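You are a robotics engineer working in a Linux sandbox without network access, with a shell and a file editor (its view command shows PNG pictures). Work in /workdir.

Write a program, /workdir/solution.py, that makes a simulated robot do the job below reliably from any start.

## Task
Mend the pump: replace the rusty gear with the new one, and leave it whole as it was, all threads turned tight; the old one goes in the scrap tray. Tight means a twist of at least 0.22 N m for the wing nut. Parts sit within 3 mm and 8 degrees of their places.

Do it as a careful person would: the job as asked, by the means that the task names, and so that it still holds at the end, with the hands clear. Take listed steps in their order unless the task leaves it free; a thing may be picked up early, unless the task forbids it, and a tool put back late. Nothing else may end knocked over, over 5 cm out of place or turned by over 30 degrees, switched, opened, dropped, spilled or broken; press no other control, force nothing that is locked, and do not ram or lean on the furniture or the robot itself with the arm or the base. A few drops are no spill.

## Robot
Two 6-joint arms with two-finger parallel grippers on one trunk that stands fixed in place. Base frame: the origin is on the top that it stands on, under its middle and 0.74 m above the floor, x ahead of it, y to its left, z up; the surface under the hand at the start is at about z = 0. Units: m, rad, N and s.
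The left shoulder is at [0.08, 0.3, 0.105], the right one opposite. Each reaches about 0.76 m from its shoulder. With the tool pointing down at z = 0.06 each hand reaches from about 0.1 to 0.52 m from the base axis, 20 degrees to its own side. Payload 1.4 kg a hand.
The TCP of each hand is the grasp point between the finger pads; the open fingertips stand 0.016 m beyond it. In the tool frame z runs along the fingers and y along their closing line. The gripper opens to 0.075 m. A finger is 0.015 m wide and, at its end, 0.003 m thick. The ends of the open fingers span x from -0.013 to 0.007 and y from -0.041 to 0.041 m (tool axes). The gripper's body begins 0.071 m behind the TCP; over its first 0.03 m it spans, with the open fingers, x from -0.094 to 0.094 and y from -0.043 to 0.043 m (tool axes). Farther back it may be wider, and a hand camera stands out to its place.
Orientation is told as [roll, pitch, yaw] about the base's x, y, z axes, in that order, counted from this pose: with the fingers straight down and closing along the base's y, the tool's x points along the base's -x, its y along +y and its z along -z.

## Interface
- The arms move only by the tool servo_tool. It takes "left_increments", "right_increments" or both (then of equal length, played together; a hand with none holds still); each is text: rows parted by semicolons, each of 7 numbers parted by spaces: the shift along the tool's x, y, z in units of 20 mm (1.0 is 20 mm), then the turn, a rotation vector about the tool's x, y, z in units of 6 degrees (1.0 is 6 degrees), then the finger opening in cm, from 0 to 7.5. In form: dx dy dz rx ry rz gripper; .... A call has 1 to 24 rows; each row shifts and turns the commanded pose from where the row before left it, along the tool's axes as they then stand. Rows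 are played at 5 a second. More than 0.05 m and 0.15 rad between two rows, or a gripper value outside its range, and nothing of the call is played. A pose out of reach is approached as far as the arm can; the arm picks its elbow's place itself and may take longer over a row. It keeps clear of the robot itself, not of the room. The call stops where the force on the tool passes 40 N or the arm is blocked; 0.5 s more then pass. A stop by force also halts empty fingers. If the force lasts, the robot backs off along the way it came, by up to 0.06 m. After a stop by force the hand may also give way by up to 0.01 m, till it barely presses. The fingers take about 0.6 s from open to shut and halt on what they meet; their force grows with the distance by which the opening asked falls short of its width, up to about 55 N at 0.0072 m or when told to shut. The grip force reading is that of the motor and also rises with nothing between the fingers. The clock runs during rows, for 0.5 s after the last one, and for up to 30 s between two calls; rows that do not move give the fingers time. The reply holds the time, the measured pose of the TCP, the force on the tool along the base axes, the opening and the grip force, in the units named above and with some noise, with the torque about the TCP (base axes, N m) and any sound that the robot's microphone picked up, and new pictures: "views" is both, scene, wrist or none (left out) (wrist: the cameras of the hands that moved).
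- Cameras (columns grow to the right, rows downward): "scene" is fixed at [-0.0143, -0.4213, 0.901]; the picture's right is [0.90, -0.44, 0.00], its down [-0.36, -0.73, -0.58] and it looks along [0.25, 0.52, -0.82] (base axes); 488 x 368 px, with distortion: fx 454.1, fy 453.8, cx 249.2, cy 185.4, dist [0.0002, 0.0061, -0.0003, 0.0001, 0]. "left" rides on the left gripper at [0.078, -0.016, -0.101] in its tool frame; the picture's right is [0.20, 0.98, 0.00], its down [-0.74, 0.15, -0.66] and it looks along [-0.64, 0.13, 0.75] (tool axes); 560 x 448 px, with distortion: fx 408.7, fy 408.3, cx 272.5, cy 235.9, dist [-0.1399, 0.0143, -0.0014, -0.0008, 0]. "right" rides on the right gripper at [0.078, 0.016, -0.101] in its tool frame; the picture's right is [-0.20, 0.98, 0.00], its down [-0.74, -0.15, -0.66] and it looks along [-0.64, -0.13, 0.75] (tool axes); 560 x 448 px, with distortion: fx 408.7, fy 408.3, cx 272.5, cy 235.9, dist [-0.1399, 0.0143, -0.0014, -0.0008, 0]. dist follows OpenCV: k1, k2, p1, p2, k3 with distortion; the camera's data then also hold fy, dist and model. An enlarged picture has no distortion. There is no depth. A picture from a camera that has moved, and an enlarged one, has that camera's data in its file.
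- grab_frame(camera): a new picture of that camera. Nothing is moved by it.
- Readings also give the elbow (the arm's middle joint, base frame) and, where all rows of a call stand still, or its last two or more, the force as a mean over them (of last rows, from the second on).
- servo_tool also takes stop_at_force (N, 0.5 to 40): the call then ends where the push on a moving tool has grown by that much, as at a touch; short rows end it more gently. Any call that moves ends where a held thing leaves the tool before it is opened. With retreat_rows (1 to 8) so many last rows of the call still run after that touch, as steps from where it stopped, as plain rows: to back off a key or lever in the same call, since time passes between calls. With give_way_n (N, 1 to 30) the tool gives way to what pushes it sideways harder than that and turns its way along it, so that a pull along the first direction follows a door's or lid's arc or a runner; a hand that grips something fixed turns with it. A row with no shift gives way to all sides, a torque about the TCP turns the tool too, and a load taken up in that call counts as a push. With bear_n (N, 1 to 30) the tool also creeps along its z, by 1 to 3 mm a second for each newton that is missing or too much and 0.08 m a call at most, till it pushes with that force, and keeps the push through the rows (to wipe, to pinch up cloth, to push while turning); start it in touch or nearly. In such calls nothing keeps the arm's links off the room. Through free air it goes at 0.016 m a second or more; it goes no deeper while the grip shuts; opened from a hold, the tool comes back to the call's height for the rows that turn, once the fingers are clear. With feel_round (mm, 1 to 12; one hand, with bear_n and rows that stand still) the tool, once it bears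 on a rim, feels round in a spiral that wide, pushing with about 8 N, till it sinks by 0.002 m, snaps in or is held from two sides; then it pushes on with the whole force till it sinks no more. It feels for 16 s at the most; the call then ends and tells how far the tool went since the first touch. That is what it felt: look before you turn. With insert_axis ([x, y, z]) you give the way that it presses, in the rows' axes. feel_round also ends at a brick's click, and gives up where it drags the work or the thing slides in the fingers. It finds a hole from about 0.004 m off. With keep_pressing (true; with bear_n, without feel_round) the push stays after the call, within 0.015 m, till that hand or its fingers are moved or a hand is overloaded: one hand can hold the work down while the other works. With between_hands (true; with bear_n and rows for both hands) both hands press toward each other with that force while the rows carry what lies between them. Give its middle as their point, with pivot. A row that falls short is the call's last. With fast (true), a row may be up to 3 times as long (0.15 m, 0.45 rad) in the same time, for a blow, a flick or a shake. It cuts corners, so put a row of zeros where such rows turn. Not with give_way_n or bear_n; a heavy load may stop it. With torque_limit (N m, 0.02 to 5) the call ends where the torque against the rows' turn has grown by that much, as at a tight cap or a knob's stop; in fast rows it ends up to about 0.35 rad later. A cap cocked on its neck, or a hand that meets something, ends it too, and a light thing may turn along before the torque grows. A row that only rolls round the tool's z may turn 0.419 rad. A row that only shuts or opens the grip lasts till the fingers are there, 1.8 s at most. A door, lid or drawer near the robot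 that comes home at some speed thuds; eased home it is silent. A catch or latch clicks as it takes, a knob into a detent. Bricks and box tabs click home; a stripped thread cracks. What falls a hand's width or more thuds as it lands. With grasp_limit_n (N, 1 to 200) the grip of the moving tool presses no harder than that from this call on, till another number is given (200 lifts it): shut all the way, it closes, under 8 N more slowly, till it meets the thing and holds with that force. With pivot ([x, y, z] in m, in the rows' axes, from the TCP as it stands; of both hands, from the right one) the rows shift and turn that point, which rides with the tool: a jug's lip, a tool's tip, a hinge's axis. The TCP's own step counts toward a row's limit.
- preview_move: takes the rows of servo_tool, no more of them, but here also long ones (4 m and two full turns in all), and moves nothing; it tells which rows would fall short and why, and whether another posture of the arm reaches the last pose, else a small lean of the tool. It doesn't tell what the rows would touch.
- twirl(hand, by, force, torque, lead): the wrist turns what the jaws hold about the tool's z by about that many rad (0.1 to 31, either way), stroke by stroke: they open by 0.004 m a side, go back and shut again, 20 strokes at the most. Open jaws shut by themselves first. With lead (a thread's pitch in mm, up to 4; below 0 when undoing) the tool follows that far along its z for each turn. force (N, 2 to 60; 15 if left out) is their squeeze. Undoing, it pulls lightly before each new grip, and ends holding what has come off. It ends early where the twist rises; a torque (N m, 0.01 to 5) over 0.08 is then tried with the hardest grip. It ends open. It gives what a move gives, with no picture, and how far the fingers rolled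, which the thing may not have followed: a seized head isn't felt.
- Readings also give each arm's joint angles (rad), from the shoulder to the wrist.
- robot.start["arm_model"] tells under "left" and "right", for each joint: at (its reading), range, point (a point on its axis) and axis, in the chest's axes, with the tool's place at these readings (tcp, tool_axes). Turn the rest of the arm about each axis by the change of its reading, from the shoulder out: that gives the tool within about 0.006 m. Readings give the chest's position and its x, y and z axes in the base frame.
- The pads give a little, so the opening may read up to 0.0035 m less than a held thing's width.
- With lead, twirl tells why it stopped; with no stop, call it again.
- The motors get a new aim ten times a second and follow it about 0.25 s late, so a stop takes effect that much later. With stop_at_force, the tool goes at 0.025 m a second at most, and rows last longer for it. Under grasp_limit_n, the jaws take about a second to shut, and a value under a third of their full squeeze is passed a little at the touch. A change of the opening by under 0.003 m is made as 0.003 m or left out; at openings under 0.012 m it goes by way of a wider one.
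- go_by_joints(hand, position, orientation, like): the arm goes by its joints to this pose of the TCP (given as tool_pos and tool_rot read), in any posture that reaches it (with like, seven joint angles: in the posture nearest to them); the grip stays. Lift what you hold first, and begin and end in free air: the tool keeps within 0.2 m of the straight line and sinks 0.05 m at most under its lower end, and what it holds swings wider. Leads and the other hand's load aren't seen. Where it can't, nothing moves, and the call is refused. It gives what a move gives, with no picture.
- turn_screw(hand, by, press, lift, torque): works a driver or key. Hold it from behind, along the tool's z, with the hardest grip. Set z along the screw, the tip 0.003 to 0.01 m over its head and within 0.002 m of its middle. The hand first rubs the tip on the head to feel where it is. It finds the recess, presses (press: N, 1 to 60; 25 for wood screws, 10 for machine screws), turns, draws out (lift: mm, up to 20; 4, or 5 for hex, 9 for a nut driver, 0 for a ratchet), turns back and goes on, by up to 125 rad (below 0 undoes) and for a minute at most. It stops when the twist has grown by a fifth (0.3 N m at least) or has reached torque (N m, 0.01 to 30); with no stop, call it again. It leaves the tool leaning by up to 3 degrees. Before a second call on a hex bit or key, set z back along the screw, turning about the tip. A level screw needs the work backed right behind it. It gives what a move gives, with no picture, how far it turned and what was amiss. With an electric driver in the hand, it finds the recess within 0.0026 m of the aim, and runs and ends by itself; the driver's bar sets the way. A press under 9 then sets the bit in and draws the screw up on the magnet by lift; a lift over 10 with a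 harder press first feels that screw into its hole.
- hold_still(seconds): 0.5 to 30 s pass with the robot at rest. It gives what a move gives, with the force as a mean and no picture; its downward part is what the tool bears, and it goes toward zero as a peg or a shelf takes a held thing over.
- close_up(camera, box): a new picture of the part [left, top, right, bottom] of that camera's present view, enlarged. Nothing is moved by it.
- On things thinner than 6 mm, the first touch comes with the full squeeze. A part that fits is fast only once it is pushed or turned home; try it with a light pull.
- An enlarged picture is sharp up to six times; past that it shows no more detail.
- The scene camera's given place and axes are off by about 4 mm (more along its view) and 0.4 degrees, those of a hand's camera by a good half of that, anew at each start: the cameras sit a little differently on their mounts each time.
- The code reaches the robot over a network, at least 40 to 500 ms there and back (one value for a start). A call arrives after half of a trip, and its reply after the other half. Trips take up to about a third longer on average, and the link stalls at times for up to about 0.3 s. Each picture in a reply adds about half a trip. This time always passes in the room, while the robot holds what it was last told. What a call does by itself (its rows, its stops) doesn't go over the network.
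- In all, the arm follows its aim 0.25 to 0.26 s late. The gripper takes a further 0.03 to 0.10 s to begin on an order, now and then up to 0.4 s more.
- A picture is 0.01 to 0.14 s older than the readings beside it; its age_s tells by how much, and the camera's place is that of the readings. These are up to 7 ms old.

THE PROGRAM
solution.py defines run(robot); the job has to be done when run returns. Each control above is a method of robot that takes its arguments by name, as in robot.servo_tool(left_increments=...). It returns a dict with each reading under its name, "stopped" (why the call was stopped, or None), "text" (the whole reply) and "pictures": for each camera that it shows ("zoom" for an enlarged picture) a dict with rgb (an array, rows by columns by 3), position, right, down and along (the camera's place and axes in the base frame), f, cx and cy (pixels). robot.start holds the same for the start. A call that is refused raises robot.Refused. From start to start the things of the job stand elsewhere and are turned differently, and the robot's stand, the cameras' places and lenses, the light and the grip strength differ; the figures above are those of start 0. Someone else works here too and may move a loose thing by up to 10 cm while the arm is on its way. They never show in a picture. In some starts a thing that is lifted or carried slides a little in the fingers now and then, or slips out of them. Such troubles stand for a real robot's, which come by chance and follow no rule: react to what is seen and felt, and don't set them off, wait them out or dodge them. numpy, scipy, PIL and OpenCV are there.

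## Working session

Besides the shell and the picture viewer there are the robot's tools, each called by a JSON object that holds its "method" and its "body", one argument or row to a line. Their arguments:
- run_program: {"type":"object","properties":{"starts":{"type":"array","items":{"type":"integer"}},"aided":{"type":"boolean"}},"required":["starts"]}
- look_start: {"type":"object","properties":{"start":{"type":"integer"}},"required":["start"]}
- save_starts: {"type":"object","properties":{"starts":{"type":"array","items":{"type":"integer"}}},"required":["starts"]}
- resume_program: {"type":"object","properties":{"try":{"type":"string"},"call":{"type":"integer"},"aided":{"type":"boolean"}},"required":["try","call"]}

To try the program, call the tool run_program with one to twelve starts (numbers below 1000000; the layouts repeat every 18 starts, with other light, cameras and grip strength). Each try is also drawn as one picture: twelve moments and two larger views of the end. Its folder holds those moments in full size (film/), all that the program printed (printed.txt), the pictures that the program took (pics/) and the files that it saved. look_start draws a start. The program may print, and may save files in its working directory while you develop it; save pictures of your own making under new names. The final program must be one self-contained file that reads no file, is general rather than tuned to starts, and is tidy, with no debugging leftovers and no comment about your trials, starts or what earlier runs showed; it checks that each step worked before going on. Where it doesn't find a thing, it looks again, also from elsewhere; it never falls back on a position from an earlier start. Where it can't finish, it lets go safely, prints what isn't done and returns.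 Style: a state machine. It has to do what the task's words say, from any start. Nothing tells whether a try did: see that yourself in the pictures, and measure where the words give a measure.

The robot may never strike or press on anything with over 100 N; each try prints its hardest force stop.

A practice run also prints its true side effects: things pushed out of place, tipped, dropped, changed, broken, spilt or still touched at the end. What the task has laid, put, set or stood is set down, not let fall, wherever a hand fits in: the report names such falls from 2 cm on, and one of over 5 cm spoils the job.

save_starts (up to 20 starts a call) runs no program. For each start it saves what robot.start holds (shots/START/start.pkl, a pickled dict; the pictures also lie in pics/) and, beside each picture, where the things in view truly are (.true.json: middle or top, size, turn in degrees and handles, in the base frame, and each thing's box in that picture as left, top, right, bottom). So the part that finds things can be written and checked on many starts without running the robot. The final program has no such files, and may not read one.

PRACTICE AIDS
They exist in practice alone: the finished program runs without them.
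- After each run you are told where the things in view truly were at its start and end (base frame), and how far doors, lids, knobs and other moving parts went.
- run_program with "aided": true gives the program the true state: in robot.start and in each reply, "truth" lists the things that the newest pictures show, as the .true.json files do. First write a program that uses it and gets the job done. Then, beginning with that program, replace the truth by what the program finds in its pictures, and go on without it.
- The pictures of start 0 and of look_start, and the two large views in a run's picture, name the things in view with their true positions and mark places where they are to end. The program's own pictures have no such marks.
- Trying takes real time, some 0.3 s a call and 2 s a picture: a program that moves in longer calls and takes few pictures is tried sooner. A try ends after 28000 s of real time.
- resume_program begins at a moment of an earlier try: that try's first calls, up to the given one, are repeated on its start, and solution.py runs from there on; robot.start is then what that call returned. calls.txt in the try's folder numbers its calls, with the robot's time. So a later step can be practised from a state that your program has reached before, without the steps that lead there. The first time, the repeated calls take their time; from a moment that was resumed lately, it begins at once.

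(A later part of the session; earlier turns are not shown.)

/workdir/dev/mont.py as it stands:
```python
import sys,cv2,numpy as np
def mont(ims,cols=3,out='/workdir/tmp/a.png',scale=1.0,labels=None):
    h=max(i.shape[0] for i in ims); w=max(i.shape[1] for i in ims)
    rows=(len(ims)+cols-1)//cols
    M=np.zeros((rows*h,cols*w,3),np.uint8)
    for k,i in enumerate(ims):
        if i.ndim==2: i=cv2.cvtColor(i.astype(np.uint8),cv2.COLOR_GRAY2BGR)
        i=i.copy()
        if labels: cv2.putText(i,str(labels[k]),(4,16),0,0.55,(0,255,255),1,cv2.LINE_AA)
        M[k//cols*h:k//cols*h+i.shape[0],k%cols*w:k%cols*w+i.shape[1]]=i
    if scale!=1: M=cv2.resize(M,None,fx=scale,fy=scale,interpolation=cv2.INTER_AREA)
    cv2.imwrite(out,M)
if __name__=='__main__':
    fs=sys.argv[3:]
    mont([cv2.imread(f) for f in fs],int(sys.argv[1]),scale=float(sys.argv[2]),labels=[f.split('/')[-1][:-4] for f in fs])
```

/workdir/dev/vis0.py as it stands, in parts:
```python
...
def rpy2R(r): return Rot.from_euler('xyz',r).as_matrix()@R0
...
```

View /workdir/tmp/a.png

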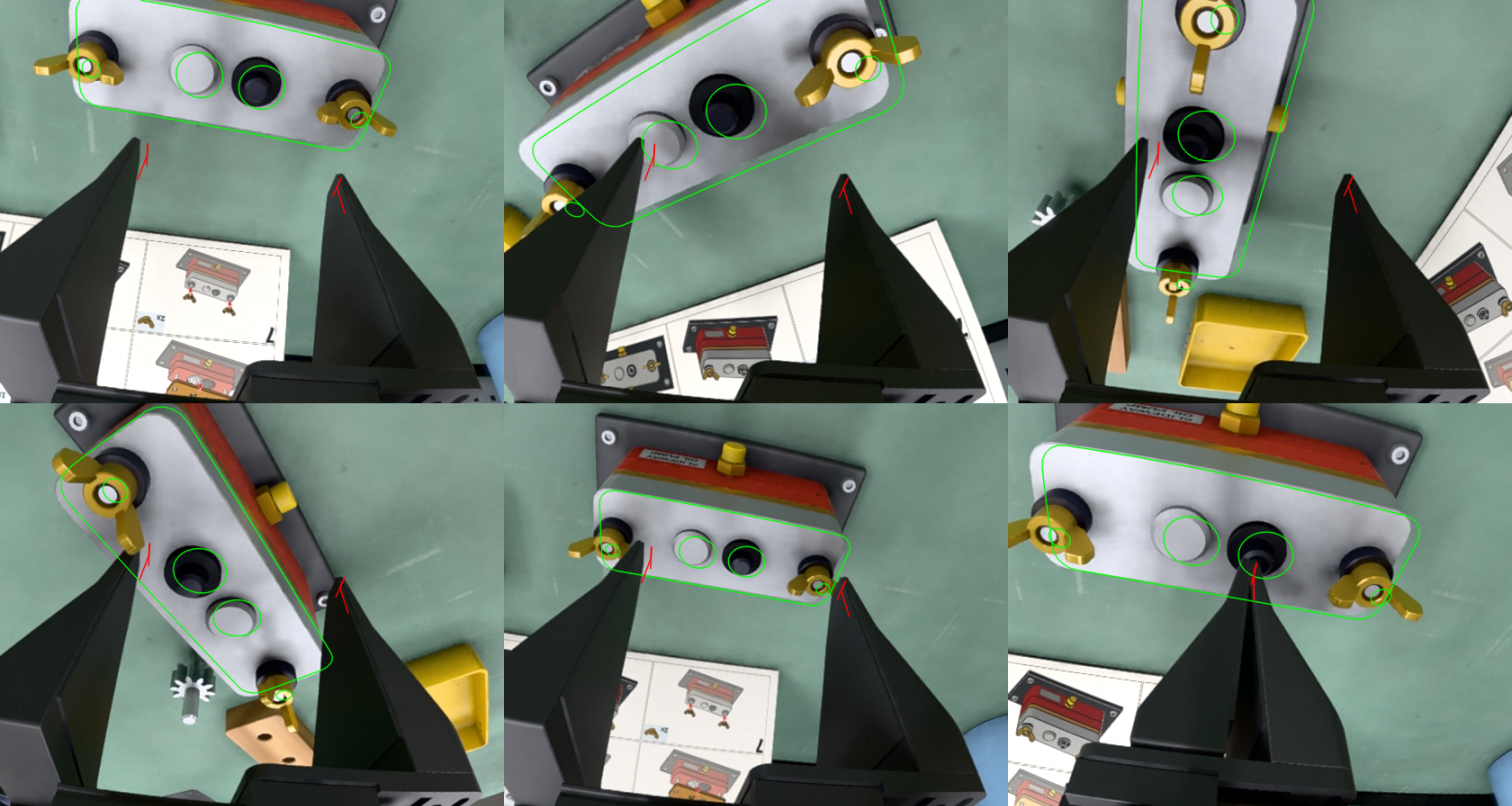

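```bash
cd /workdir; cat > dev/kin0.py <<'E'
import numpy as np
from scipy.spatial.transform import Rotation as Rot
def rodr(v):
    a=np.linalg.norm(v)
    if a<1e-12: return np.eye(3)
    x,y,z=v/a; K=np.array([[0,-z,y],[z,0,-x],[-y,x,0]])
    return np.eye(3)+np.sin(a)*K+(1-np.cos(a))*K@K
def logR(R): return Rot.from_matrix(R).as_rotvec()
class Kin:
    def __init__(s,start,h):
        m=start['arm_model'][h]; J=[i for i in range(7) if np.linalg.norm(m['axis'][i])>.5]; s.J=J
        c=np.array(start['chest position'])
        s.at=np.array(m['at'])[J]; s.rng=np.array(m['range'])[J]; s.pt=np.array(m['point'])[J]+c
        s.ax=np.array(m['axis'])[J]; s.ax/=np.linalg.norm(s.ax,axis=1)[:,None]
        s.tcp=np.array(m['tcp'])+c; s.R=np.array(m['tool_axes']).T
    def fk(s,q,jac=False):
        R=np.eye(3); t=np.zeros(3); A=[];P=[]
        for i in range(6):
            A.append(R@s.ax[i]); P.append(R@s.pt[i]+t)
            Q=rodr(s.ax[i]*(q[i]-s.at[i])); t=t+R@(s.pt[i]-Q@s.pt[i]); R=R@Q
        p=R@s.tcp+t
        if not jac: return p,R@s.R
        A=np.array(A);P=np.array(P)
        return p,R@s.R,np.vstack([np.cross(A,p-P).T,A.T])
    def ik(s,p,R,q):
        q=np.array(q,float)
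        for i in range(40):
            pp,RR,J=s.fk(q,True); e=np.r_[p-pp,logR(R@RR.T)*.2]; J[3:]*=.2
            if np.linalg.norm(e)<1e-4: return q
            d=J.T@np.linalg.solve(J@J.T+1e-5*np.eye(6),e); q+=d*min(1,.4/np.abs(d).max())
        return None
    def margin(s,q): return -1 if q is None else min((q-s.rng[:,0]).min(),(s.rng[:,1]-q).min())
E
cat > tmp/w.py <<'E'
import sys; sys.path.insert(0,'dev')
from vis0 import *; from kin0 import *
st=pickle.load(open('shots/1/start.pkl','rb')); K=Kin(st,'left')
L=pickle.load(open('runs/004_start1/log.pkl','rb'))
for tag,cp,cR,r in L[-12::2]:
    p,R=K.fk(np.array(r['left_joint angles'])[K.J]); print((p-r['left_tool_pos'])*1e3, np.degrees(logR(R@rpy2R(r['left_tool_rot']).T)))
for yaw,pitch in ((0,0),(0.8,0),(1.5,0),(0,-.17),(0,-.35)):
    print('yaw',yaw,'pitch',pitch)
    o=[]
    for r in np.arange(.08,.56,.02):
        zs=[z for z in np.arange(0.01,.4,.005) if K.margin(K.ik(np.array([.06+r,.3,z]),rpy2R([0,pitch,yaw]),K.at))>0.0]
        o.append('%.2f:%s'%(r,'%d-%d'%(zs[0]*1e3,zs[-1]*1e3) if zs else '-'))
    print(' '.join(o))
E
python3 tmp/w.py
```

```text
[0.2179 0.0844 0.0796] [-0.0828  0.0233 -0.0003]
[-0.3826 -0.1858 -0.0399] [ 0.0606  0.0744 -0.002 ]
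[-0.051   0.192  -0.0407] [-0.0348  0.0061  0.06  ]
[-0.3625  0.0697 -0.    ] [0.0293 0.0597 0.0577]
[-0.0407 -0.685   0.066 ] [-0.0361 -0.0072 -0.0494]
[ 0.0953 -0.1194  0.1429] [ 0.0037 -0.0438  0.0034]
yaw 0 pitch 0
0.08:10-134 0.10:10-145 0.12:10-155 0.14:10-164 0.16:10-169 0.18:10-175 0.20:10-175 0.22:10-180 0.24:10-175 0.26:10-175 0.28:10-169 0.30:10-164 0.32:10-159 0.34:10-150 0.36:10-139 0.38:10-124 0.40:10-109 0.42:10-89 0.44:10-64 0.46:10-30 0.48:- 0.50:- 0.52:- 0.54:-
yaw 0.8 pitch 0
0.08:10-129 0.10:10-139 0.12:10-150 0.14:10-159 0.16:10-164 0.18:10-169 0.20:10-175 0.22:10-175 0.24:10-180 0.26:10-175 0.28:10-175 0.30:10-169 0.32:10-164 0.34:10-155 0.36:10-145 0.38:10-134 0.40:10-119 0.42:10-99 0.44:10-79 0.46:10-49 0.48:10-15 0.50:- 0.52:- 0.54:-
yaw 1.5 pitch 0
0.08:10-114 0.10:10-129 0.12:10-139 0.14:10-150 0.16:10-159 0.18:10-164 0.20:10-169 0.22:10-175 0.24:10-175 0.26:10-180 0.28:10-175 0.30:10-175 0.32:10-169 0.34:10-164 0.36:10-159 0.38:10-150 0.40:10-139 0.42:10-124 0.44:10-109 0.46:10-89 0.48:10-59 0.50:10-30 0.52:- 0.54:-
yaw 0 pitch -0.17
0.08:10-150 0.10:10-164 0.12:10-180 0.14:10-189 0.16:10-199 0.18:10-205 0.20:10-209 0.22:10-214 0.24:10-214 0.26:10-214 0.28:10-214 0.30:10-209 0.32:10-205 0.34:10-199 0.36:10-189 0.38:10-180 0.40:10-169 0.42:10-155 0.44:10-134 0.46:10-114 0.48:10-84 0.50:10-39 0.52:- 0.54:-
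yaw 0 pitch -0.35
0.08:10-169 0.10:10-189 0.12:10-209 0.14:10-219 0.16:10-229 0.18:10-239 0.20:10-249 0.22:10-254 0.24:10-254 0.26:10-259 0.28:10-259 0.30:10-259 0.32:10-254 0.34:10-249 0.36:10-244 0.38:10-235 0.40:10-229 0.42:10-214 0.44:10-199 0.46:10-184 0.48:10-159 0.50:10-134 0.52:10-99 0.54:10-54
```

```bash
cd /workdir; mkdir -p src; cat > src/a_geom.py <<'E'
"""Mend the pump: strip it, swap the rusty gear for the new one, build it up and tighten the wing nuts.

The arms' readings are several millimetres and degrees off, so every step is measured in the hand's
camera: solid models of the pump, the parts and the fingers are fitted to the edges in its pictures.
"""
import cv2
import numpy as np
from scipy.spatial.transform import Rotation

MM = 0.001
DEG = np.pi / 180
UP = np.array([0.0, 0.0, 1.0])
FINGERS_DOWN = np.diag([-1.0, 1.0, -1.0])


# ---------------------------------------------------------------- geometry

def unit(v):
    v = np.asarray(v, float)
    return v / (np.linalg.norm(v, axis=-1, keepdims=True) + 1e-12)


def norm(v):
    return float(np.linalg.norm(v))


def wrap(angle, period=2 * np.pi):
    return (angle + period / 2) % period - period / 2


def turn(vector):
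    """Rotation matrix of a rotation vector."""
    return cv2.Rodrigues(np.asarray(vector, float))[0]


def turn_vector(R):
    return Rotation.from_matrix(R).as_rotvec()


def about_z(angle):
    return turn(UP * angle)


def swing(a, b):
    """The smallest rotation that takes direction a to direction b."""
    axis = np.cross(a, b)
    return turn(unit(axis) * np.arctan2(norm(axis), np.dot(a, b)))


def frame(position=(0, 0, 0), R=np.eye(3)):
    T = np.eye(4)
    T[:3, :3], T[:3, 3] = R, position
    return T


def flat(x, y, z=0.0, yaw=0.0):
    return frame((x, y, z), about_z(yaw))


def inv(T):
    return frame(-T[:3, :3].T @ T[:3, 3], T[:3, :3].T)


def apply(T, points):
    return np.asarray(points, float) @ T[:3, :3].T + T[:3, 3]


def shifted(T, shift):
    return frame(T[:3, 3] + shift, T[:3, :3])


def nudged(T, step, pivot):
    """T turned by step[3:] about the pivot and shifted by step[:3], all in the outer frame."""
    R = turn(step[3:])
    return frame(R @ (T[:3, 3] - pivot) + pivot + step[:3], R @ T[:3, :3])


def gap(A, B):
    """Shift and rotation vector that lead from pose A to pose B."""
    return np.r_[B[:3, 3] - A[:3, 3], turn_vector(B[:3, :3] @ A[:3, :3].T)]


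def blend(A, B, share):
    return nudged(A, gap(A, B) * share, A[:3, 3])


def yaw_of(T):
    return float(np.arctan2(T[1, 0], T[0, 0]))


def tilt_of(T):
    return float(np.arccos(np.clip(T[2, 2], -1, 1)))


E
cat > src/b_fit.py <<'E'
# ---------------------------------------------------------------- pictures and model fitting

class View:
    """One picture with its camera. pose is the camera's place as believed; hidden marks the robot's pixels."""

    def __init__(self, picture):
        self.rgb = np.ascontiguousarray(picture['rgb'])
        self.height, self.width = self.rgb.shape[:2]
        self.f = np.array([picture['f'], picture.get('fy', picture['f'])], float)
        self.centre = np.array([picture['cx'], picture['cy']], float) - 0.5
        self.dist = np.array(picture.get('dist', np.zeros(5)), float)
        u, _, v = np.linalg.svd(np.array([picture[k] for k in ('right', 'down', 'along')], float).T)
        self.pose = frame(picture['position'], u @ v)
        self.hidden = np.zeros((self.height, self.width), bool)
        self.smoothed = {}

    def pixels(self, points):
        """Pixels of points that are given in the camera's own frame."""
        depth = np.maximum(points[..., 2], 1e-3)
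        x, y = np.clip(points[..., 0] / depth, -1.3, 1.3), np.clip(points[..., 1] / depth, -1.3, 1.3)
        k1, k2, p1, p2, k3 = self.dist
        r = x * x + y * y
        k = 1 + r * (k1 + r * (k2 + r * k3))
        bent = np.stack([x * k + 2 * p1 * x * y + p2 * (r + 2 * x * x),
                         y * k + p1 * (r + 2 * y * y) + 2 * p2 * x * y], -1)
        return bent * self.f + self.centre

    def project(self, points):
        return self.pixels(apply(inv(self.pose), points))

    def on_level(self, pixels, z):
        """Where the rays through these pixels meet the level plane at height z."""
        K = np.array([[self.f[0], 0, self.centre[0]], [0, self.f[1], self.centre[1]], [0, 0, 1]])
        xy = cv2.undistortPoints(np.asarray(pixels, float).reshape(-1, 1, 2), K, self.dist)[:, 0]
        rays = np.c_[xy, np.ones(len(xy))] @ self.pose[:3, :3].T
        return self.pose[:3, 3] + rays * ((z - self.pose[2, 3]) / np.minimum(rays[:, 2], -1e-3))[:, None]

    def shows(self, pixels, margin=2):
        u, v = np.moveaxis(np.round(pixels).astype(int), -1, 0)
        inside = (u >= margin) & (v >= margin) & (u < self.width - margin) & (v < self.height - margin)
        return inside & ~self.hidden[np.clip(v, 0, self.height - 1), np.clip(u, 0, self.width - 1)]

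    def sample(self, pixels, blur):
        if blur not in self.smoothed:
            self.smoothed[blur] = cv2.GaussianBlur(tone(self.rgb), (0, 0), blur)
        rows = np.asarray(pixels, np.float32).reshape(-1, pixels.shape[-2], 2)
        values = cv2.remap(self.smoothed[blur], rows, None, cv2.INTER_LINEAR, borderMode=cv2.BORDER_REPLICATE)
        return values.reshape(pixels.shape[:-1] + (3,))


def tone(rgb):
    """Brightness and two colour differences, on a log scale so that lighting and colour casts only add."""
    mix = np.array([[0.33, 0.9, 0.4], [0.34, -0.9, 0.4], [0.33, 0.0, -0.8]], np.float32)
    return np.log(np.asarray(rgb, np.float32) + 25) @ mix


class Prism:
    """A convex outline drawn out from z0 to z1, with the colours of its end faces and of its side."""

    def __init__(self, outline, z0, z1, top, side=None, place=np.eye(4), weight=1.0, spacing=1.6 * MM):
        corners = np.asarray(outline, float)
        sides = np.roll(corners, -1, 0) - corners
        lengths = np.linalg.norm(sides, axis=1)
        outward = np.c_[unit(np.c_[sides[:, 1], -sides[:, 0]]), np.zeros(len(sides))]
        normals = np.vstack([outward, UP, -UP])
        offsets = np.r_[(outward[:, :2] * corners).sum(1), z1, -z0]
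        self.normals = normals @ place[:3, :3].T
        self.offsets = offsets + self.normals @ place[:3, 3]
        self.low, self.high = (apply(place, np.c_[corners, np.full(len(corners), z)]) for z in (z0, z1))
        self.middle = (self.low.mean(0) + self.high.mean(0)) / 2
        self.radius = np.linalg.norm(np.vstack([self.low, self.high]) - self.middle, axis=1).max()
        self.tones = tone([top, top if side is None else side])
        self.weight, self.spacing = weight, spacing
        ends = np.cumsum(lengths)
        count = max(int(ends[-1] / spacing), 8)
        along = (np.arange(count) + 0.5) * ends[-1] / count
        self.rim_side = np.searchsorted(ends, along)
        back = (ends - along[:, None])[np.arange(count), self.rim_side] / lengths[self.rim_side]
        rim = corners[self.rim_side] + sides[self.rim_side] * (1 - back)[:, None]
        self.rims = [apply(place, np.c_[rim, np.full(count, z)]) for z in (z1, z0)]
        self.rim_ways = np.c_[unit(sides), np.zeros(len(sides))][self.rim_side] @ place[:3, :3].T

    def edges(self, eye):
        """Points and directions of the edges that can show from the eye."""
        facing = self.normals @ eye > self.offsets
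        points, ways = [], []
        for rim, end_faces in zip(self.rims, facing[-2:]):
            keep = facing[self.rim_side] | end_faces
            points.append(rim[keep])
            ways.append(self.rim_ways[keep])
        count = int(norm(self.high[0] - self.low[0]) / self.spacing)
        for i in np.flatnonzero(facing[:-2] != np.roll(facing[:-2], 1)) if count else ():
            points.append(self.low[i] + np.outer((np.arange(count) + 0.5) / count, self.high[i] - self.low[i]))
            ways.append(np.tile(self.normals[-2], (count, 1)))
        return np.vstack(points), np.vstack(ways)

    def hit(self, eye, rays):
        """Distance along each unit ray to the prism (inf where it misses) and whether a side is hit."""
        distance, on_side = np.full(len(rays), np.inf), np.zeros(len(rays), int)
        to_middle = self.middle - eye
        near = np.flatnonzero((rays @ to_middle) ** 2 > to_middle @ to_middle - self.radius ** 2)
        if len(near):
            slope = rays[near] @ self.normals.T
            t = (self.offsets - self.normals @ eye) / np.where(np.abs(slope) < 1e-12, 1e-12, slope)
            entries = np.where(slope < 0, t, -np.inf)
            enter, leave = entries.max(1), np.where(slope >= 0, t, np.inf).min(1)
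            distance[near] = np.where((enter < leave) & (enter > 0), enter, np.inf)
            on_side[near] = entries.argmax(1) < len(self.normals) - 2
        return distance, on_side


def cast(view, bodies, rays):
    """For rays in the camera's frame: the distance, tone, and the number of the face that each one meets."""
    distance, face = np.full(len(rays), np.inf), np.full(len(rays), -2)
    tones = np.tile(tone(TABLE), (len(rays), 1))
    number = 0
    for model, pose in bodies:
        camera = inv(pose) @ view.pose
        local = rays @ camera[:3, :3].T
        for prism in model:
            t, on_side = prism.hit(camera[:3, 3], local)
            nearer = t < distance
            distance[nearer], face[nearer] = t[nearer], 2 * number + on_side[nearer]
            tones[nearer] = prism.tones[on_side[nearer]]
            number += 1
    return distance, tones, face


class Outline:
    """The visible edges of a model in a view, each with the change of tone that is expected across it."""

    def __init__(self, view, model, pose, others=(), most=700, clip=True):
        self.view = view
        to_camera = inv(view.pose) @ pose
        eye = inv(to_camera)[:3, 3]
        found = [prism.edges(eye) for prism in model]
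        owner = np.concatenate([np.full(len(p), i) for i, (p, _) in enumerate(found)])
        points, ways = (np.vstack(x) for x in zip(*found))
        weight = np.array([prism.weight for prism in model])[owner]
        seen = apply(to_camera, points)
        keep = np.flatnonzero((weight > 0) & (seen[:, 2] > 0.02) & (view.shows(view.pixels(seen)) | (not clip)))
        if len(keep) > 2 * most:
            keep = keep[np.linspace(0, len(keep) - 1, 2 * most).astype(int)]
        owner, points, ways, weight, seen = owner[keep], points[keep], ways[keep], weight[keep], seen[keep]
        rays = unit(seen)
        across = unit(np.cross(rays, ways @ to_camera[:3, :3].T)) * 1.2 / view.f[0]
        sides = unit(np.vstack([rays - across, rays + across]))
        distance, tones, face = (np.stack(np.split(x, 2)) for x in cast(view, [(model, pose), *others], sides))
        depth = np.linalg.norm(seen, axis=1)
        slack = 1.5 * MM + 4 * depth / view.f[0]
        keep = ((face[0] != face[1]) & (distance.min(0) > depth - slack)
                & ((face // 2 == owner) & (distance < depth + 3 * slack)).any(0))
        change = tones[1] - tones[0]
        strength = np.linalg.norm(change, axis=1)
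        keep = np.flatnonzero(keep & (strength > 0.1))
        if len(keep) > most:
            keep = keep[np.linspace(0, len(keep) - 1, most).astype(int)]
        self.points, self.change, self.owner = points[keep], unit(change[keep]), owner[keep]
        self.weight = weight[keep] * np.clip(strength[keep] / 0.5, 0.4, 1)
        self.normals = unit(view.pixels(rays[keep] + across[keep]) - view.pixels(rays[keep]))

    def __len__(self):
        return len(self.points)

    def at(self, pose):
        return self.view.project(apply(pose, self.points))

    def response(self, pixels, blur):
        """How well the picture shows the expected edge at pixels (edges x tries x 2): -1 to 1."""
        step = self.normals[:, None] * max(blur, 1.0) * 1.2
        seen = self.view.sample(pixels + step, blur) - self.view.sample(pixels - step, blur)
        like = (seen * self.change[:, None]).sum(-1)
        return like / (np.linalg.norm(seen, axis=-1) + 0.2) * self.view.shows(pixels), like

    def scores(self, poses, blur):
        """Mean edge response for each of these poses, all near the one that the outline was made for."""
        if not len(self):
            return np.zeros(len(poses))
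        moves = inv(self.view.pose) @ np.asarray(poses)
        seen = np.einsum('kij,nj->nki', moves[:, :3, :3], self.points) + moves[:, :3, 3]
        return self.weight @ self.response(self.view.pixels(seen), blur)[0] / self.weight.sum()

    def matches(self, pose, reach):
        """For each edge the offset along its normal to the best edge in the picture, and a weight."""
        offsets = np.linspace(-reach, reach, 2 * min(int(2 * reach), 14) + 1)
        pixels = self.at(pose)[:, None] + offsets[None, :, None] * self.normals[:, None]
        quality, like = self.response(pixels, 0.8 if reach < 8 else 1.6)
        merit = np.maximum(quality, 0) * np.sqrt(np.maximum(like, 0))
        best = (merit * np.exp(-0.5 * (offsets / reach) ** 2)).argmax(1)
        rows, inner = np.arange(len(best)), np.clip(best, 1, len(offsets) - 2)
        a, b, c = like[rows, inner - 1], like[rows, inner], like[rows, inner + 1]
        fine = np.clip((a - c) / np.minimum(2 * (a - 2 * b + c), -1e-6), -1, 1)
        weight = np.clip(quality[rows, best] * 2 - 0.2, 0, 1) * (best == inner) * self.weight
        return offsets[inner] + fine * (offsets[1] - offsets[0]), weight


class Fit:
    """A fitted pose; score is the mean edge response, spread the standard error of its six numbers."""

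    def __init__(self, pose, score, edges, information):
        self.pose, self.score, self.edges, self.information = pose, score, edges, information
        self.spread = np.sqrt(np.diag(np.linalg.inv(information)))


def refine(view, model, pose, doubt, pivot=(0, 0, 0), others=(), reaches=(10, 6, 4, 2.5), prior=None):
    """Pull a model onto the picture's edges. doubt: the prior's standard errors of shift and turn (base axes)."""
    prior = pose if prior is None else prior
    stiffness = np.diag(1 / np.asarray(doubt, float) ** 2)
    information, outline = stiffness, None
    for reach in reaches:
        outline = Outline(view, model, pose, others)
        if len(outline) < 8:
            return Fit(pose, 0.0, len(outline), stiffness)
        offsets, trust = outline.matches(pose, reach)
        targets = outline.at(pose) + offsets[:, None] * outline.normals
        for _ in range(4):
            centre, here = apply(pose, pivot), outline.at(pose)
            miss = ((targets - here) * outline.normals).sum(1)
            slopes = np.stack([((outline.at(nudged(pose, step, centre)) - here) * outline.normals).sum(1)
                               for step in np.eye(6) * 1e-5], 1) / 1e-5
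            weight = trust / (1 + (miss / (0.3 * reach)) ** 2) ** 2 / max(0.35 * reach, 2.0) ** 2
            information = slopes.T @ (slopes * weight[:, None]) + stiffness
            back = np.r_[apply(prior, pivot) - centre, gap(pose, prior)[3:]]
            pose = nudged(pose, np.linalg.solve(information, slopes.T @ (weight * miss) + stiffness @ back), centre)
    return Fit(pose, float(outline.scores([pose], 0.8)[0]), len(outline), information)


def slide(view, model, pose, span, others=(), pivot=(0, 0, 0), axes=None):
    """The best place for a model within span of its pose, sought across the line of sight or along two axes."""
    centre = apply(pose, pivot)
    sight = centre - view.pose[:3, 3]
    if axes is None:
        first = unit(np.cross(view.pose[:3, 1], sight))
        axes = np.array([first, unit(np.cross(sight, first))])
    pixel = norm(sight) / view.f[0]
    step = max(span / 14, 1.5 * pixel)
    ticks = np.arange(-int(span / step), int(span / step) + 1) * step
    shifts = np.stack(np.meshgrid(ticks, ticks), -1).reshape(-1, 2) @ axes
    poses = np.tile(pose, (len(shifts), 1, 1))
    poses[:, :3, 3] += shifts
    blur = float(np.clip(np.round(0.7 * step / pixel), 1, 5))
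    scores = Outline(view, model, pose, others, most=260, clip=False).scores(poses, blur)
    best = int(np.argmax(scores))
    return poses[best], float(scores[best])


E
cat > src/c_models.py <<'E'
# ---------------------------------------------------------------- the things, in millimetres

TABLE, RED, BRASS, DULL_BRASS = (105, 145, 122), (150, 45, 25), (185, 145, 45), (125, 95, 30)
ALLOY, DULL_ALLOY, BLACK, IRON = (180, 180, 188), (105, 115, 112), (25, 25, 32), (62, 62, 66)
STEEL, YELLOW = (195, 197, 203), (205, 170, 30)


def disc(x, y, radius, sides=24):
    angles = np.arange(sides) * 2 * np.pi / sides
    return (np.c_[np.cos(angles), np.sin(angles)] * radius * 1.004 + (x, y)) * MM


def slab(length, width, radius):
    angles = np.linspace(0, np.pi / 2, 6)
    return np.vstack([np.c_[np.cos(angles + k * np.pi / 2), np.sin(angles + k * np.pi / 2)] * radius
                      + np.multiply(signs, (length / 2 - radius, width / 2 - radius))
                      for k, signs in enumerate([(1, 1), (-1, 1), (-1, -1), (1, -1)])]) * MM


def solid(outline, z0, z1, *colours, **options):
    return Prism(outline, z0 * MM, z1 * MM, *colours, **options)
E
cat > dev/dv.py <<'E'
import pickle, sys, json, glob, time
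for _f in sorted(glob.glob('/workdir/src/[a-y]_*.py')): exec(compile(open(_f).read(),_f,'exec'))
sys.path.insert(0,'/workdir/dev')
from mont import mont
np.set_printoptions(precision=4, suppress=True, linewidth=170)
def overlay(view,bodies,s=1,box=None,cols=((0,255,0),(255,0,255),(0,255,255),(255,255,0)),clip=True):
    im=cv2.resize(view.rgb[:,:,::-1],None,fx=s,fy=s,interpolation=cv2.INTER_CUBIC)
    for k,(m,p) in enumerate(bodies):
        o=Outline(view,m,p,bodies[:k]+bodies[k+1:],most=3000,clip=clip)
        for u in o.at(p): cv2.circle(im,tuple(np.round(((u+.5)*s-.5)*16).astype(int)),10,cols[k%len(cols)],-1,cv2.LINE_AA,4)
    if box is not None: im=im[max(0,int(box[1]*s)):int(box[3]*s),max(0,int(box[0]*s)):int(box[2]*s)]
    return im
E
cat > tmp/o.py <<'E'
exec(open('/workdir/dev/dv.py').read())
L=pickle.load(open('runs/004_start1/log.pkl','rb'))
def model(d):
    M=[solid(slab(d['bl'],d['bw'],d['br']),0,d['bh'],IRON,BLACK), solid(slab(150,56,d['r']),d['bh'],55,RED), solid(slab(150,56,d['r']),55,63,BRASS,DULL_BRASS), solid(slab(150,56,d['r']),63,85,ALLOY,DULL_ALLOY),
       solid(disc(15,0,d['gr']),85,90,ALLOY,DULL_ALLOY), solid(disc(-15,0,d['kr']),85,d['kh'],BLACK)]
    for s in (-1,1):
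        M+=[solid(disc(62*s,0,11),85,93,BLACK),solid(disc(62*s,0,8),93,d['nh'],BRASS,DULL_BRASS,weight=.3),solid(disc(62*s,0,d['sr']),93,d['nh']+.1,STEEL,weight=.3)]
        for t in (-1,1): M.append(solid(disc(d['ox']*s,d['oy']*t,d['or']),d['bh'],d['bh']+2,STEEL))
    return M
d=dict(bl=190,bw=86,br=4,bh=8,r=10,gr=10,kr=10,kh=89,nh=103,sr=3,ox=85,oy=33,**{'or':4.5})
P=flat(.34,.12,0,-np.pi/2); ims=[]
for tag,cp,cR,r in L:
    if 'left' in r.get('pictures',{}):
        v=View(r['pictures']['left']); v.hidden=cv2.dilate((v.rgb.max(2)<0).astype(np.uint8),np.ones((5,5)))>0
        t=time.time(); M=model(d)
        p,s=slide(v,M,P,.02,pivot=(0,0,.085))
        f=refine(v,M,p,[.01]*3+[.1]*3,pivot=(0,0,.085))
        tool=np.array(r['left_tool_pos']); C=P@inv(f.pose)
        print('%.2f %.2f'%(s,f.score),f.edges,(apply(C,tool)-tool)*1e3,turn_vector(C[:3,:3])/DEG,f.spread*[1e3,1e3,1e3,57,57,57],'%.2f'%(time.time()-t))
        ims.append(overlay(v,[(M,f.pose)]))
mont([ims[i] for i in (0,2,3,4,9,10)],3,scale=.9)
E
python3 tmp/o.py
```

```text
0.30 0.44 627 [0.8926 2.7445 0.3834] [ 0.3002 -0.1715 -0.3451] [0.1162 0.2318 0.3244 0.497  0.2599 0.1957] 0.22
0.33 0.41 633 [0.6931 2.7981 0.2596] [ 0.4055  0.026  -0.3076] [0.0848 0.2326 0.2184 0.3732 0.1999 0.1638] 0.18
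0.19 0.32 568 [2.5275 3.7997 0.2255] [ 1.2597 -1.7241  0.351 ] [0.1058 0.161  0.3078 0.3373 0.1653 0.1335] 0.17
0.33 0.45 511 [ 5.3433 -0.0138 -0.7419] [1.3397 1.0989 0.1253] [0.0919 0.3275 0.3505 0.2862 0.1183 0.1043] 0.15
0.34 0.40 681 [ 3.9557 -0.0642 -0.6358] [ 0.7153  0.4325 -0.1222] [0.1279 0.1651 0.3392 0.2606 0.1697 0.1155] 0.17
0.20 0.34 370 [ 0.8971  1.7478 -0.5395] [ 0.166  -1.7077 -0.0669] [0.1399 0.4547 0.4429 0.2799 0.169  0.2045] 0.16
0.13 0.30 390 [ 1.1945 -3.1676 -0.0374] [ 0.1186  0.0341 -0.0664] [0.3093 0.2248 0.5559 0.146  0.3029 0.2279] 0.16
0.35 0.40 700 [ 2.335   5.5985 -0.0877] [ 0.8736  0.0754 -0.0244] [0.1009 0.1273 0.324  0.2904 0.1844 0.096 ] 0.19
0.31 0.45 700 [3.1362 0.1799 0.6248] [-1.1963 -0.3545 -0.6406] [0.1565 0.216  0.3114 0.3899 0.15   0.1932] 0.19
0.50 0.50 700 [ 0.1307  7.4024 -2.2888] [-1.9376 -0.8577 -1.1976] [0.3352 0.3332 0.6687 0.3329 0.2065 0.179 ] 0.18
0.47 0.48 700 [ 1.0175  4.2107 -0.2042] [ 0.3059  0.1809 -0.2982] [0.1055 0.249  0.2665 0.405  0.1323 0.1577] 0.18
0.46 0.47 700 [1.1797 3.9161 0.1346] [ 0.3208  0.191  -0.2335] [0.1062 0.2513 0.2683 0.404  0.1332 0.1599] 0.13
```

View /workdir/tmp/a.png

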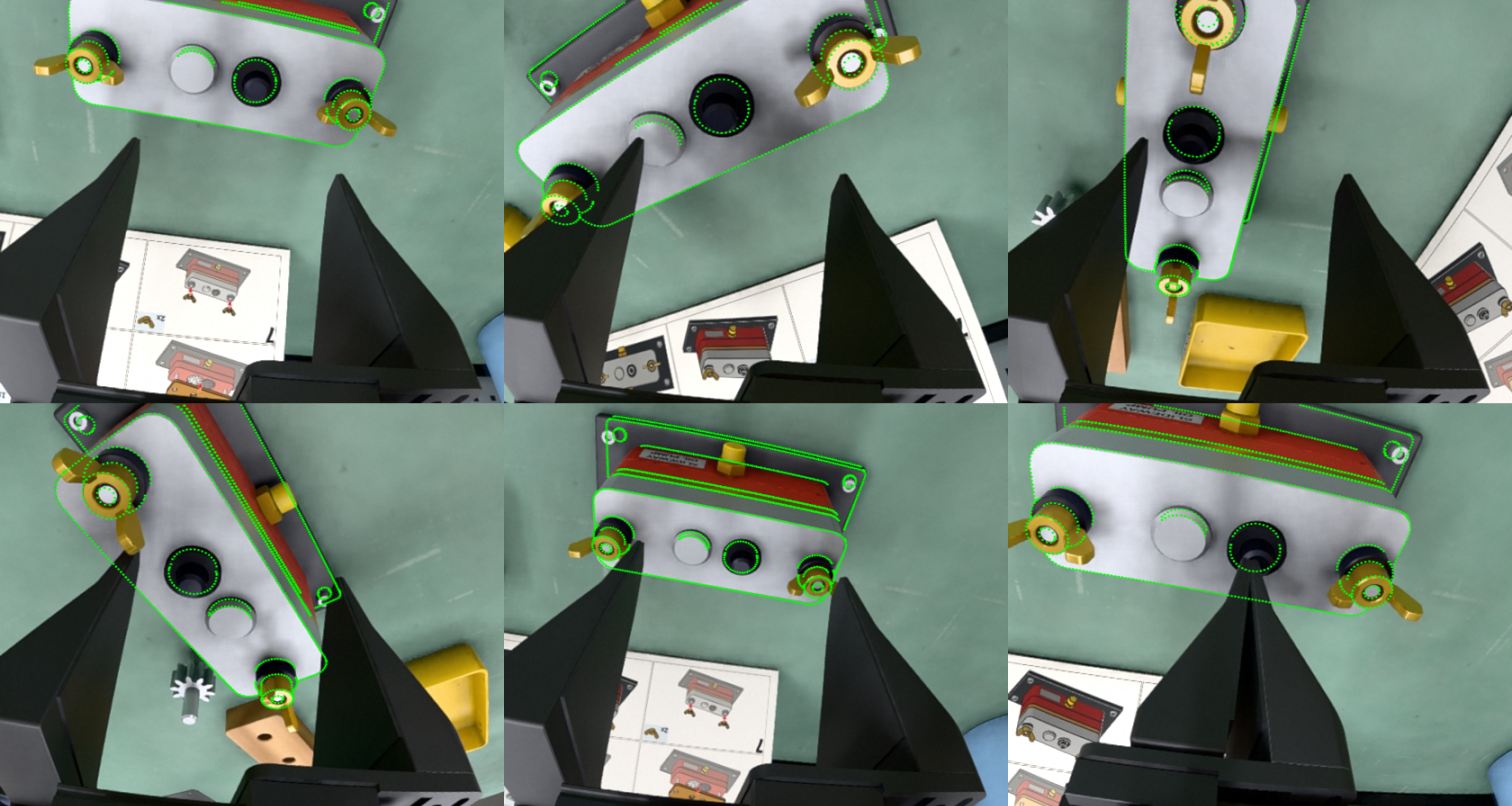

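```bash
cd /workdir; cat > src/d_arm.py <<'E'


# ---------------------------------------------------------------- the arms

class Chain:
    """Kinematics of one arm, from the robot's own description."""

    def __init__(self, start, hand):
        model = start['arm_model'][hand]
        self.joints = [i for i, axis in enumerate(model['axis']) if norm(axis) > 0.5]
        chest = np.array(start['chest position'])
        self.rest, self.limits = np.array(model['at'])[self.joints], np.array(model['range'])[self.joints]
        self.points, self.axes = np.array(model['point'])[self.joints] + chest, unit(model['axis'])[self.joints]
        u, _, v = np.linalg.svd(np.array(model['tool_axes']).T)
        self.tool = frame(model['tcp'] + chest, u @ v)
        self.base = self.points[0] * (1, 1, 0)

    def forward(self, q):
        """The tool's pose, its Jacobian and the joints' places."""
        R, t, axes, points = np.eye(3), np.zeros(3), [], []
        for axis, point, angle in zip(self.axes, self.points, q - self.rest):
            axes.append(R @ axis)
            points.append(R @ point + t)
            step = turn(axis * angle)
            t, R = t + R @ (point - step @ point), R @ step
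        pose, axes, points = frame(t, R) @ self.tool, np.array(axes), np.array(points)
        return pose, np.vstack([np.cross(axes, pose[:3, 3] - points).T, axes.T]), points

    def solve(self, pose):
        """Joint angles for a pose with the fingers more or less down, whatever the limits; None if too far."""
        wrist = apply(pose @ inv(self.tool), self.points[5]) - self.base
        rest_wrist = self.points[5] - self.base
        bearing = np.arctan2(wrist[1], wrist[0]) - np.arctan2(rest_wrist[1], rest_wrist[0])
        q = self.rest.copy()
        q[0] += bearing * self.axes[0, 2]
        q[5] += wrap(yaw_of(pose) - yaw_of(self.tool) - bearing) * self.axes[5, 2]
        scale = np.repeat([1.0, 0.2], 3)
        for _ in range(20):
            here, jacobian, _ = self.forward(q)
            miss, jacobian = gap(here, pose) * scale, jacobian * scale[:, None]
            if norm(miss) < 2e-4:
                return q
            step = jacobian.T @ np.linalg.solve(jacobian @ jacobian.T + 2e-5 * np.eye(6), miss)
            q += step * min(1, 0.5 / np.abs(step).max())
        return None

    def room(self, pose):
        """How far the tightest joint is from its end at this pose, in rad; below 0 if out of reach."""
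        q = self.solve(pose)
        return -1.0 if q is None else float(np.minimum(q - self.limits[:, 0], self.limits[:, 1] - q).min())


def tool_pose(position, yaw, lean=0.0):
    """Fingers down and turned by yaw; lean tips them away from the hand's camera."""
    return frame(position, about_z(yaw) @ turn((0, -lean, 0)) @ FINGERS_DOWN)


E
cat > dev/hand0.py <<'E'
import pickle, time
np.set_printoptions(precision=4, suppress=True, linewidth=170)
LOG=[]
def save(): pickle.dump(LOG,open('log.pkl','wb'))
def truth(r,name): return [t for t in r.get('truth',[]) if t['name']==name]
class H:
    def __init__(s,robot,h):
        s.r=robot; s.h=h; s.chain=Chain(robot.start if 'arm_model' in robot.start else pickle.loads(bytes.fromhex(AM)),h); s.upd(robot.start); s.g=min(7.5,s.w*100)
    def upd(s,r):
        s.last=r; h=s.h
        s.read=frame(r[h+'_tool_pos'],Rotation.from_euler('xyz',r[h+'_tool_rot']).as_matrix()@FINGERS_DOWN); s.w=r[h+'_width']; s.q=np.array(r[h+'_joint angles']); s.f=np.array(r[h+'_force']); s.tq=np.array(r[h+'_ft_torque'])
    def rows(s,poses,g=None,still=0,check=True):
        if g is not None: s.g=g
        out=[]; a=s.read
        for b in poses:
            if check and s.chain.room(b)<0: print('UNREACHABLE',b[:3,3],s.chain.room(b))
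            d=inv(a)@b; out.append(np.r_[d[:3,3]/.02,turn_vector(d[:3,:3])/(6*DEG),s.g]); a=b
        return out+[np.r_[np.zeros(6),s.g]]*still
    def play(s,rows,tag='',**kw):
        for i in range(0,len(rows),24):
            k=dict(kw)
            if i+24<len(rows): k.pop('views',None)
            r=s.r.servo_tool(**{s.h+'_increments':';'.join(' '.join('%.4f'%v for v in row) for row in rows[i:i+24])},**k)
            s.upd(r)
            if r['stopped']: break
        s.show(tag); return r
    def go(s,T,g=None,step=.03,ang=.13,still=0,tag='',**kw):
        d=gap(s.read,T); n=max(1,int(np.ceil(max(norm(d[:3])/step,norm(d[3:])/ang))))
        r=s.play(s.rows([blend(s.read,T,(i+1)/n) for i in range(n)],g,still),tag,**kw)
        return r
    def rel(s,d,**kw): return s.go(shifted(s.read,np.array(d)*MM),**kw)
    def grip(s,g,tag='grip',n=1,**kw): return s.play(s.rows([],g,n),tag,**kw)
    def show(s,tag=''):
        r=s.last; LOG.append((tag,s.h,r))
        extra=[l for l in r['text'].split('\n') if not l.startswith(('t:','left_','right_','chest','left joints','right joints'))]
        print('%-6s t=%.1f'%(tag,r['t']),np.round(s.read[:3,3]*1e3,1),np.round(np.array(r[s.h+'_tool_rot'])/DEG,1),'F',s.f,'T',s.tq,'w',s.w,r[s.h+'_gripper_force'],r['stopped'] or '',*extra)
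E
python3 - <<'E'
import pickle
st=pickle.load(open('/workdir/shots/1/start.pkl','rb'))
open('/workdir/dev/hand0.py','a').write("AM='%s'\n"%pickle.dumps({k:st[k] for k in('arm_model','chest position')}).hex())
E
cat > dev/e2.py <<'E'
def run(robot):
    L=H(robot,'left'); R=H(robot,'right')
    # fingers against the bare top
    L.go(tool_pose([.3,.3,.14],0)); L.go(tool_pose([.2,.44,.10],1.2,-.3))
    R.go(tool_pose([.3,-.3,.14],0)); R.go(tool_pose([.16,-.40,.10],-.3,-.3))
    for g in (7.5,6,4.5,3,1.5,0):
        L.grip(g,'fing',n=3,views='wrist'); R.grip(g,'fing',n=3,views='wrist')
    L.go(tool_pose([.28,.3,.15],0),g=7.5); R.go(tool_pose([.3,-.3,.15],0),g=7.5)
    for p,y,l in [([.30,.12,.17],0,.1),([.31,.14,.15],-.6,0),([.33,.16,.15],-1.3,0),([.33,.13,.15],-2.0,0),([.35,.14,.15],-2.4,0),([.33,.13,.18],-1.57,.1),([.3,.1,.15],.6,0),([.32,.08,.145],1.1,0),([.27,.12,.15],0,0),([.32,.12,.15],0,0)]:
        L.go(tool_pose(p,y,l),tag='view',still=1,views='wrist')
    for d in ([1,0,0],[0,1,0],[0,0,-1]):
        for sg in (1,-1,-1,1):
            for k in range(3): L.rel(np.array(d)*sg*3,tag='hys',views='wrist')
    save()
E
cat > dev/mk.sh <<'E'
#!/bin/sh
cd /workdir; cat src/[a-d]_*.py dev/hand0.py "$@" > solution.py; python3 -m py_compile solution.py
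E
chmod +x dev/mk.sh; dev/mk.sh dev/e2.py
```

```text
(no output)
```

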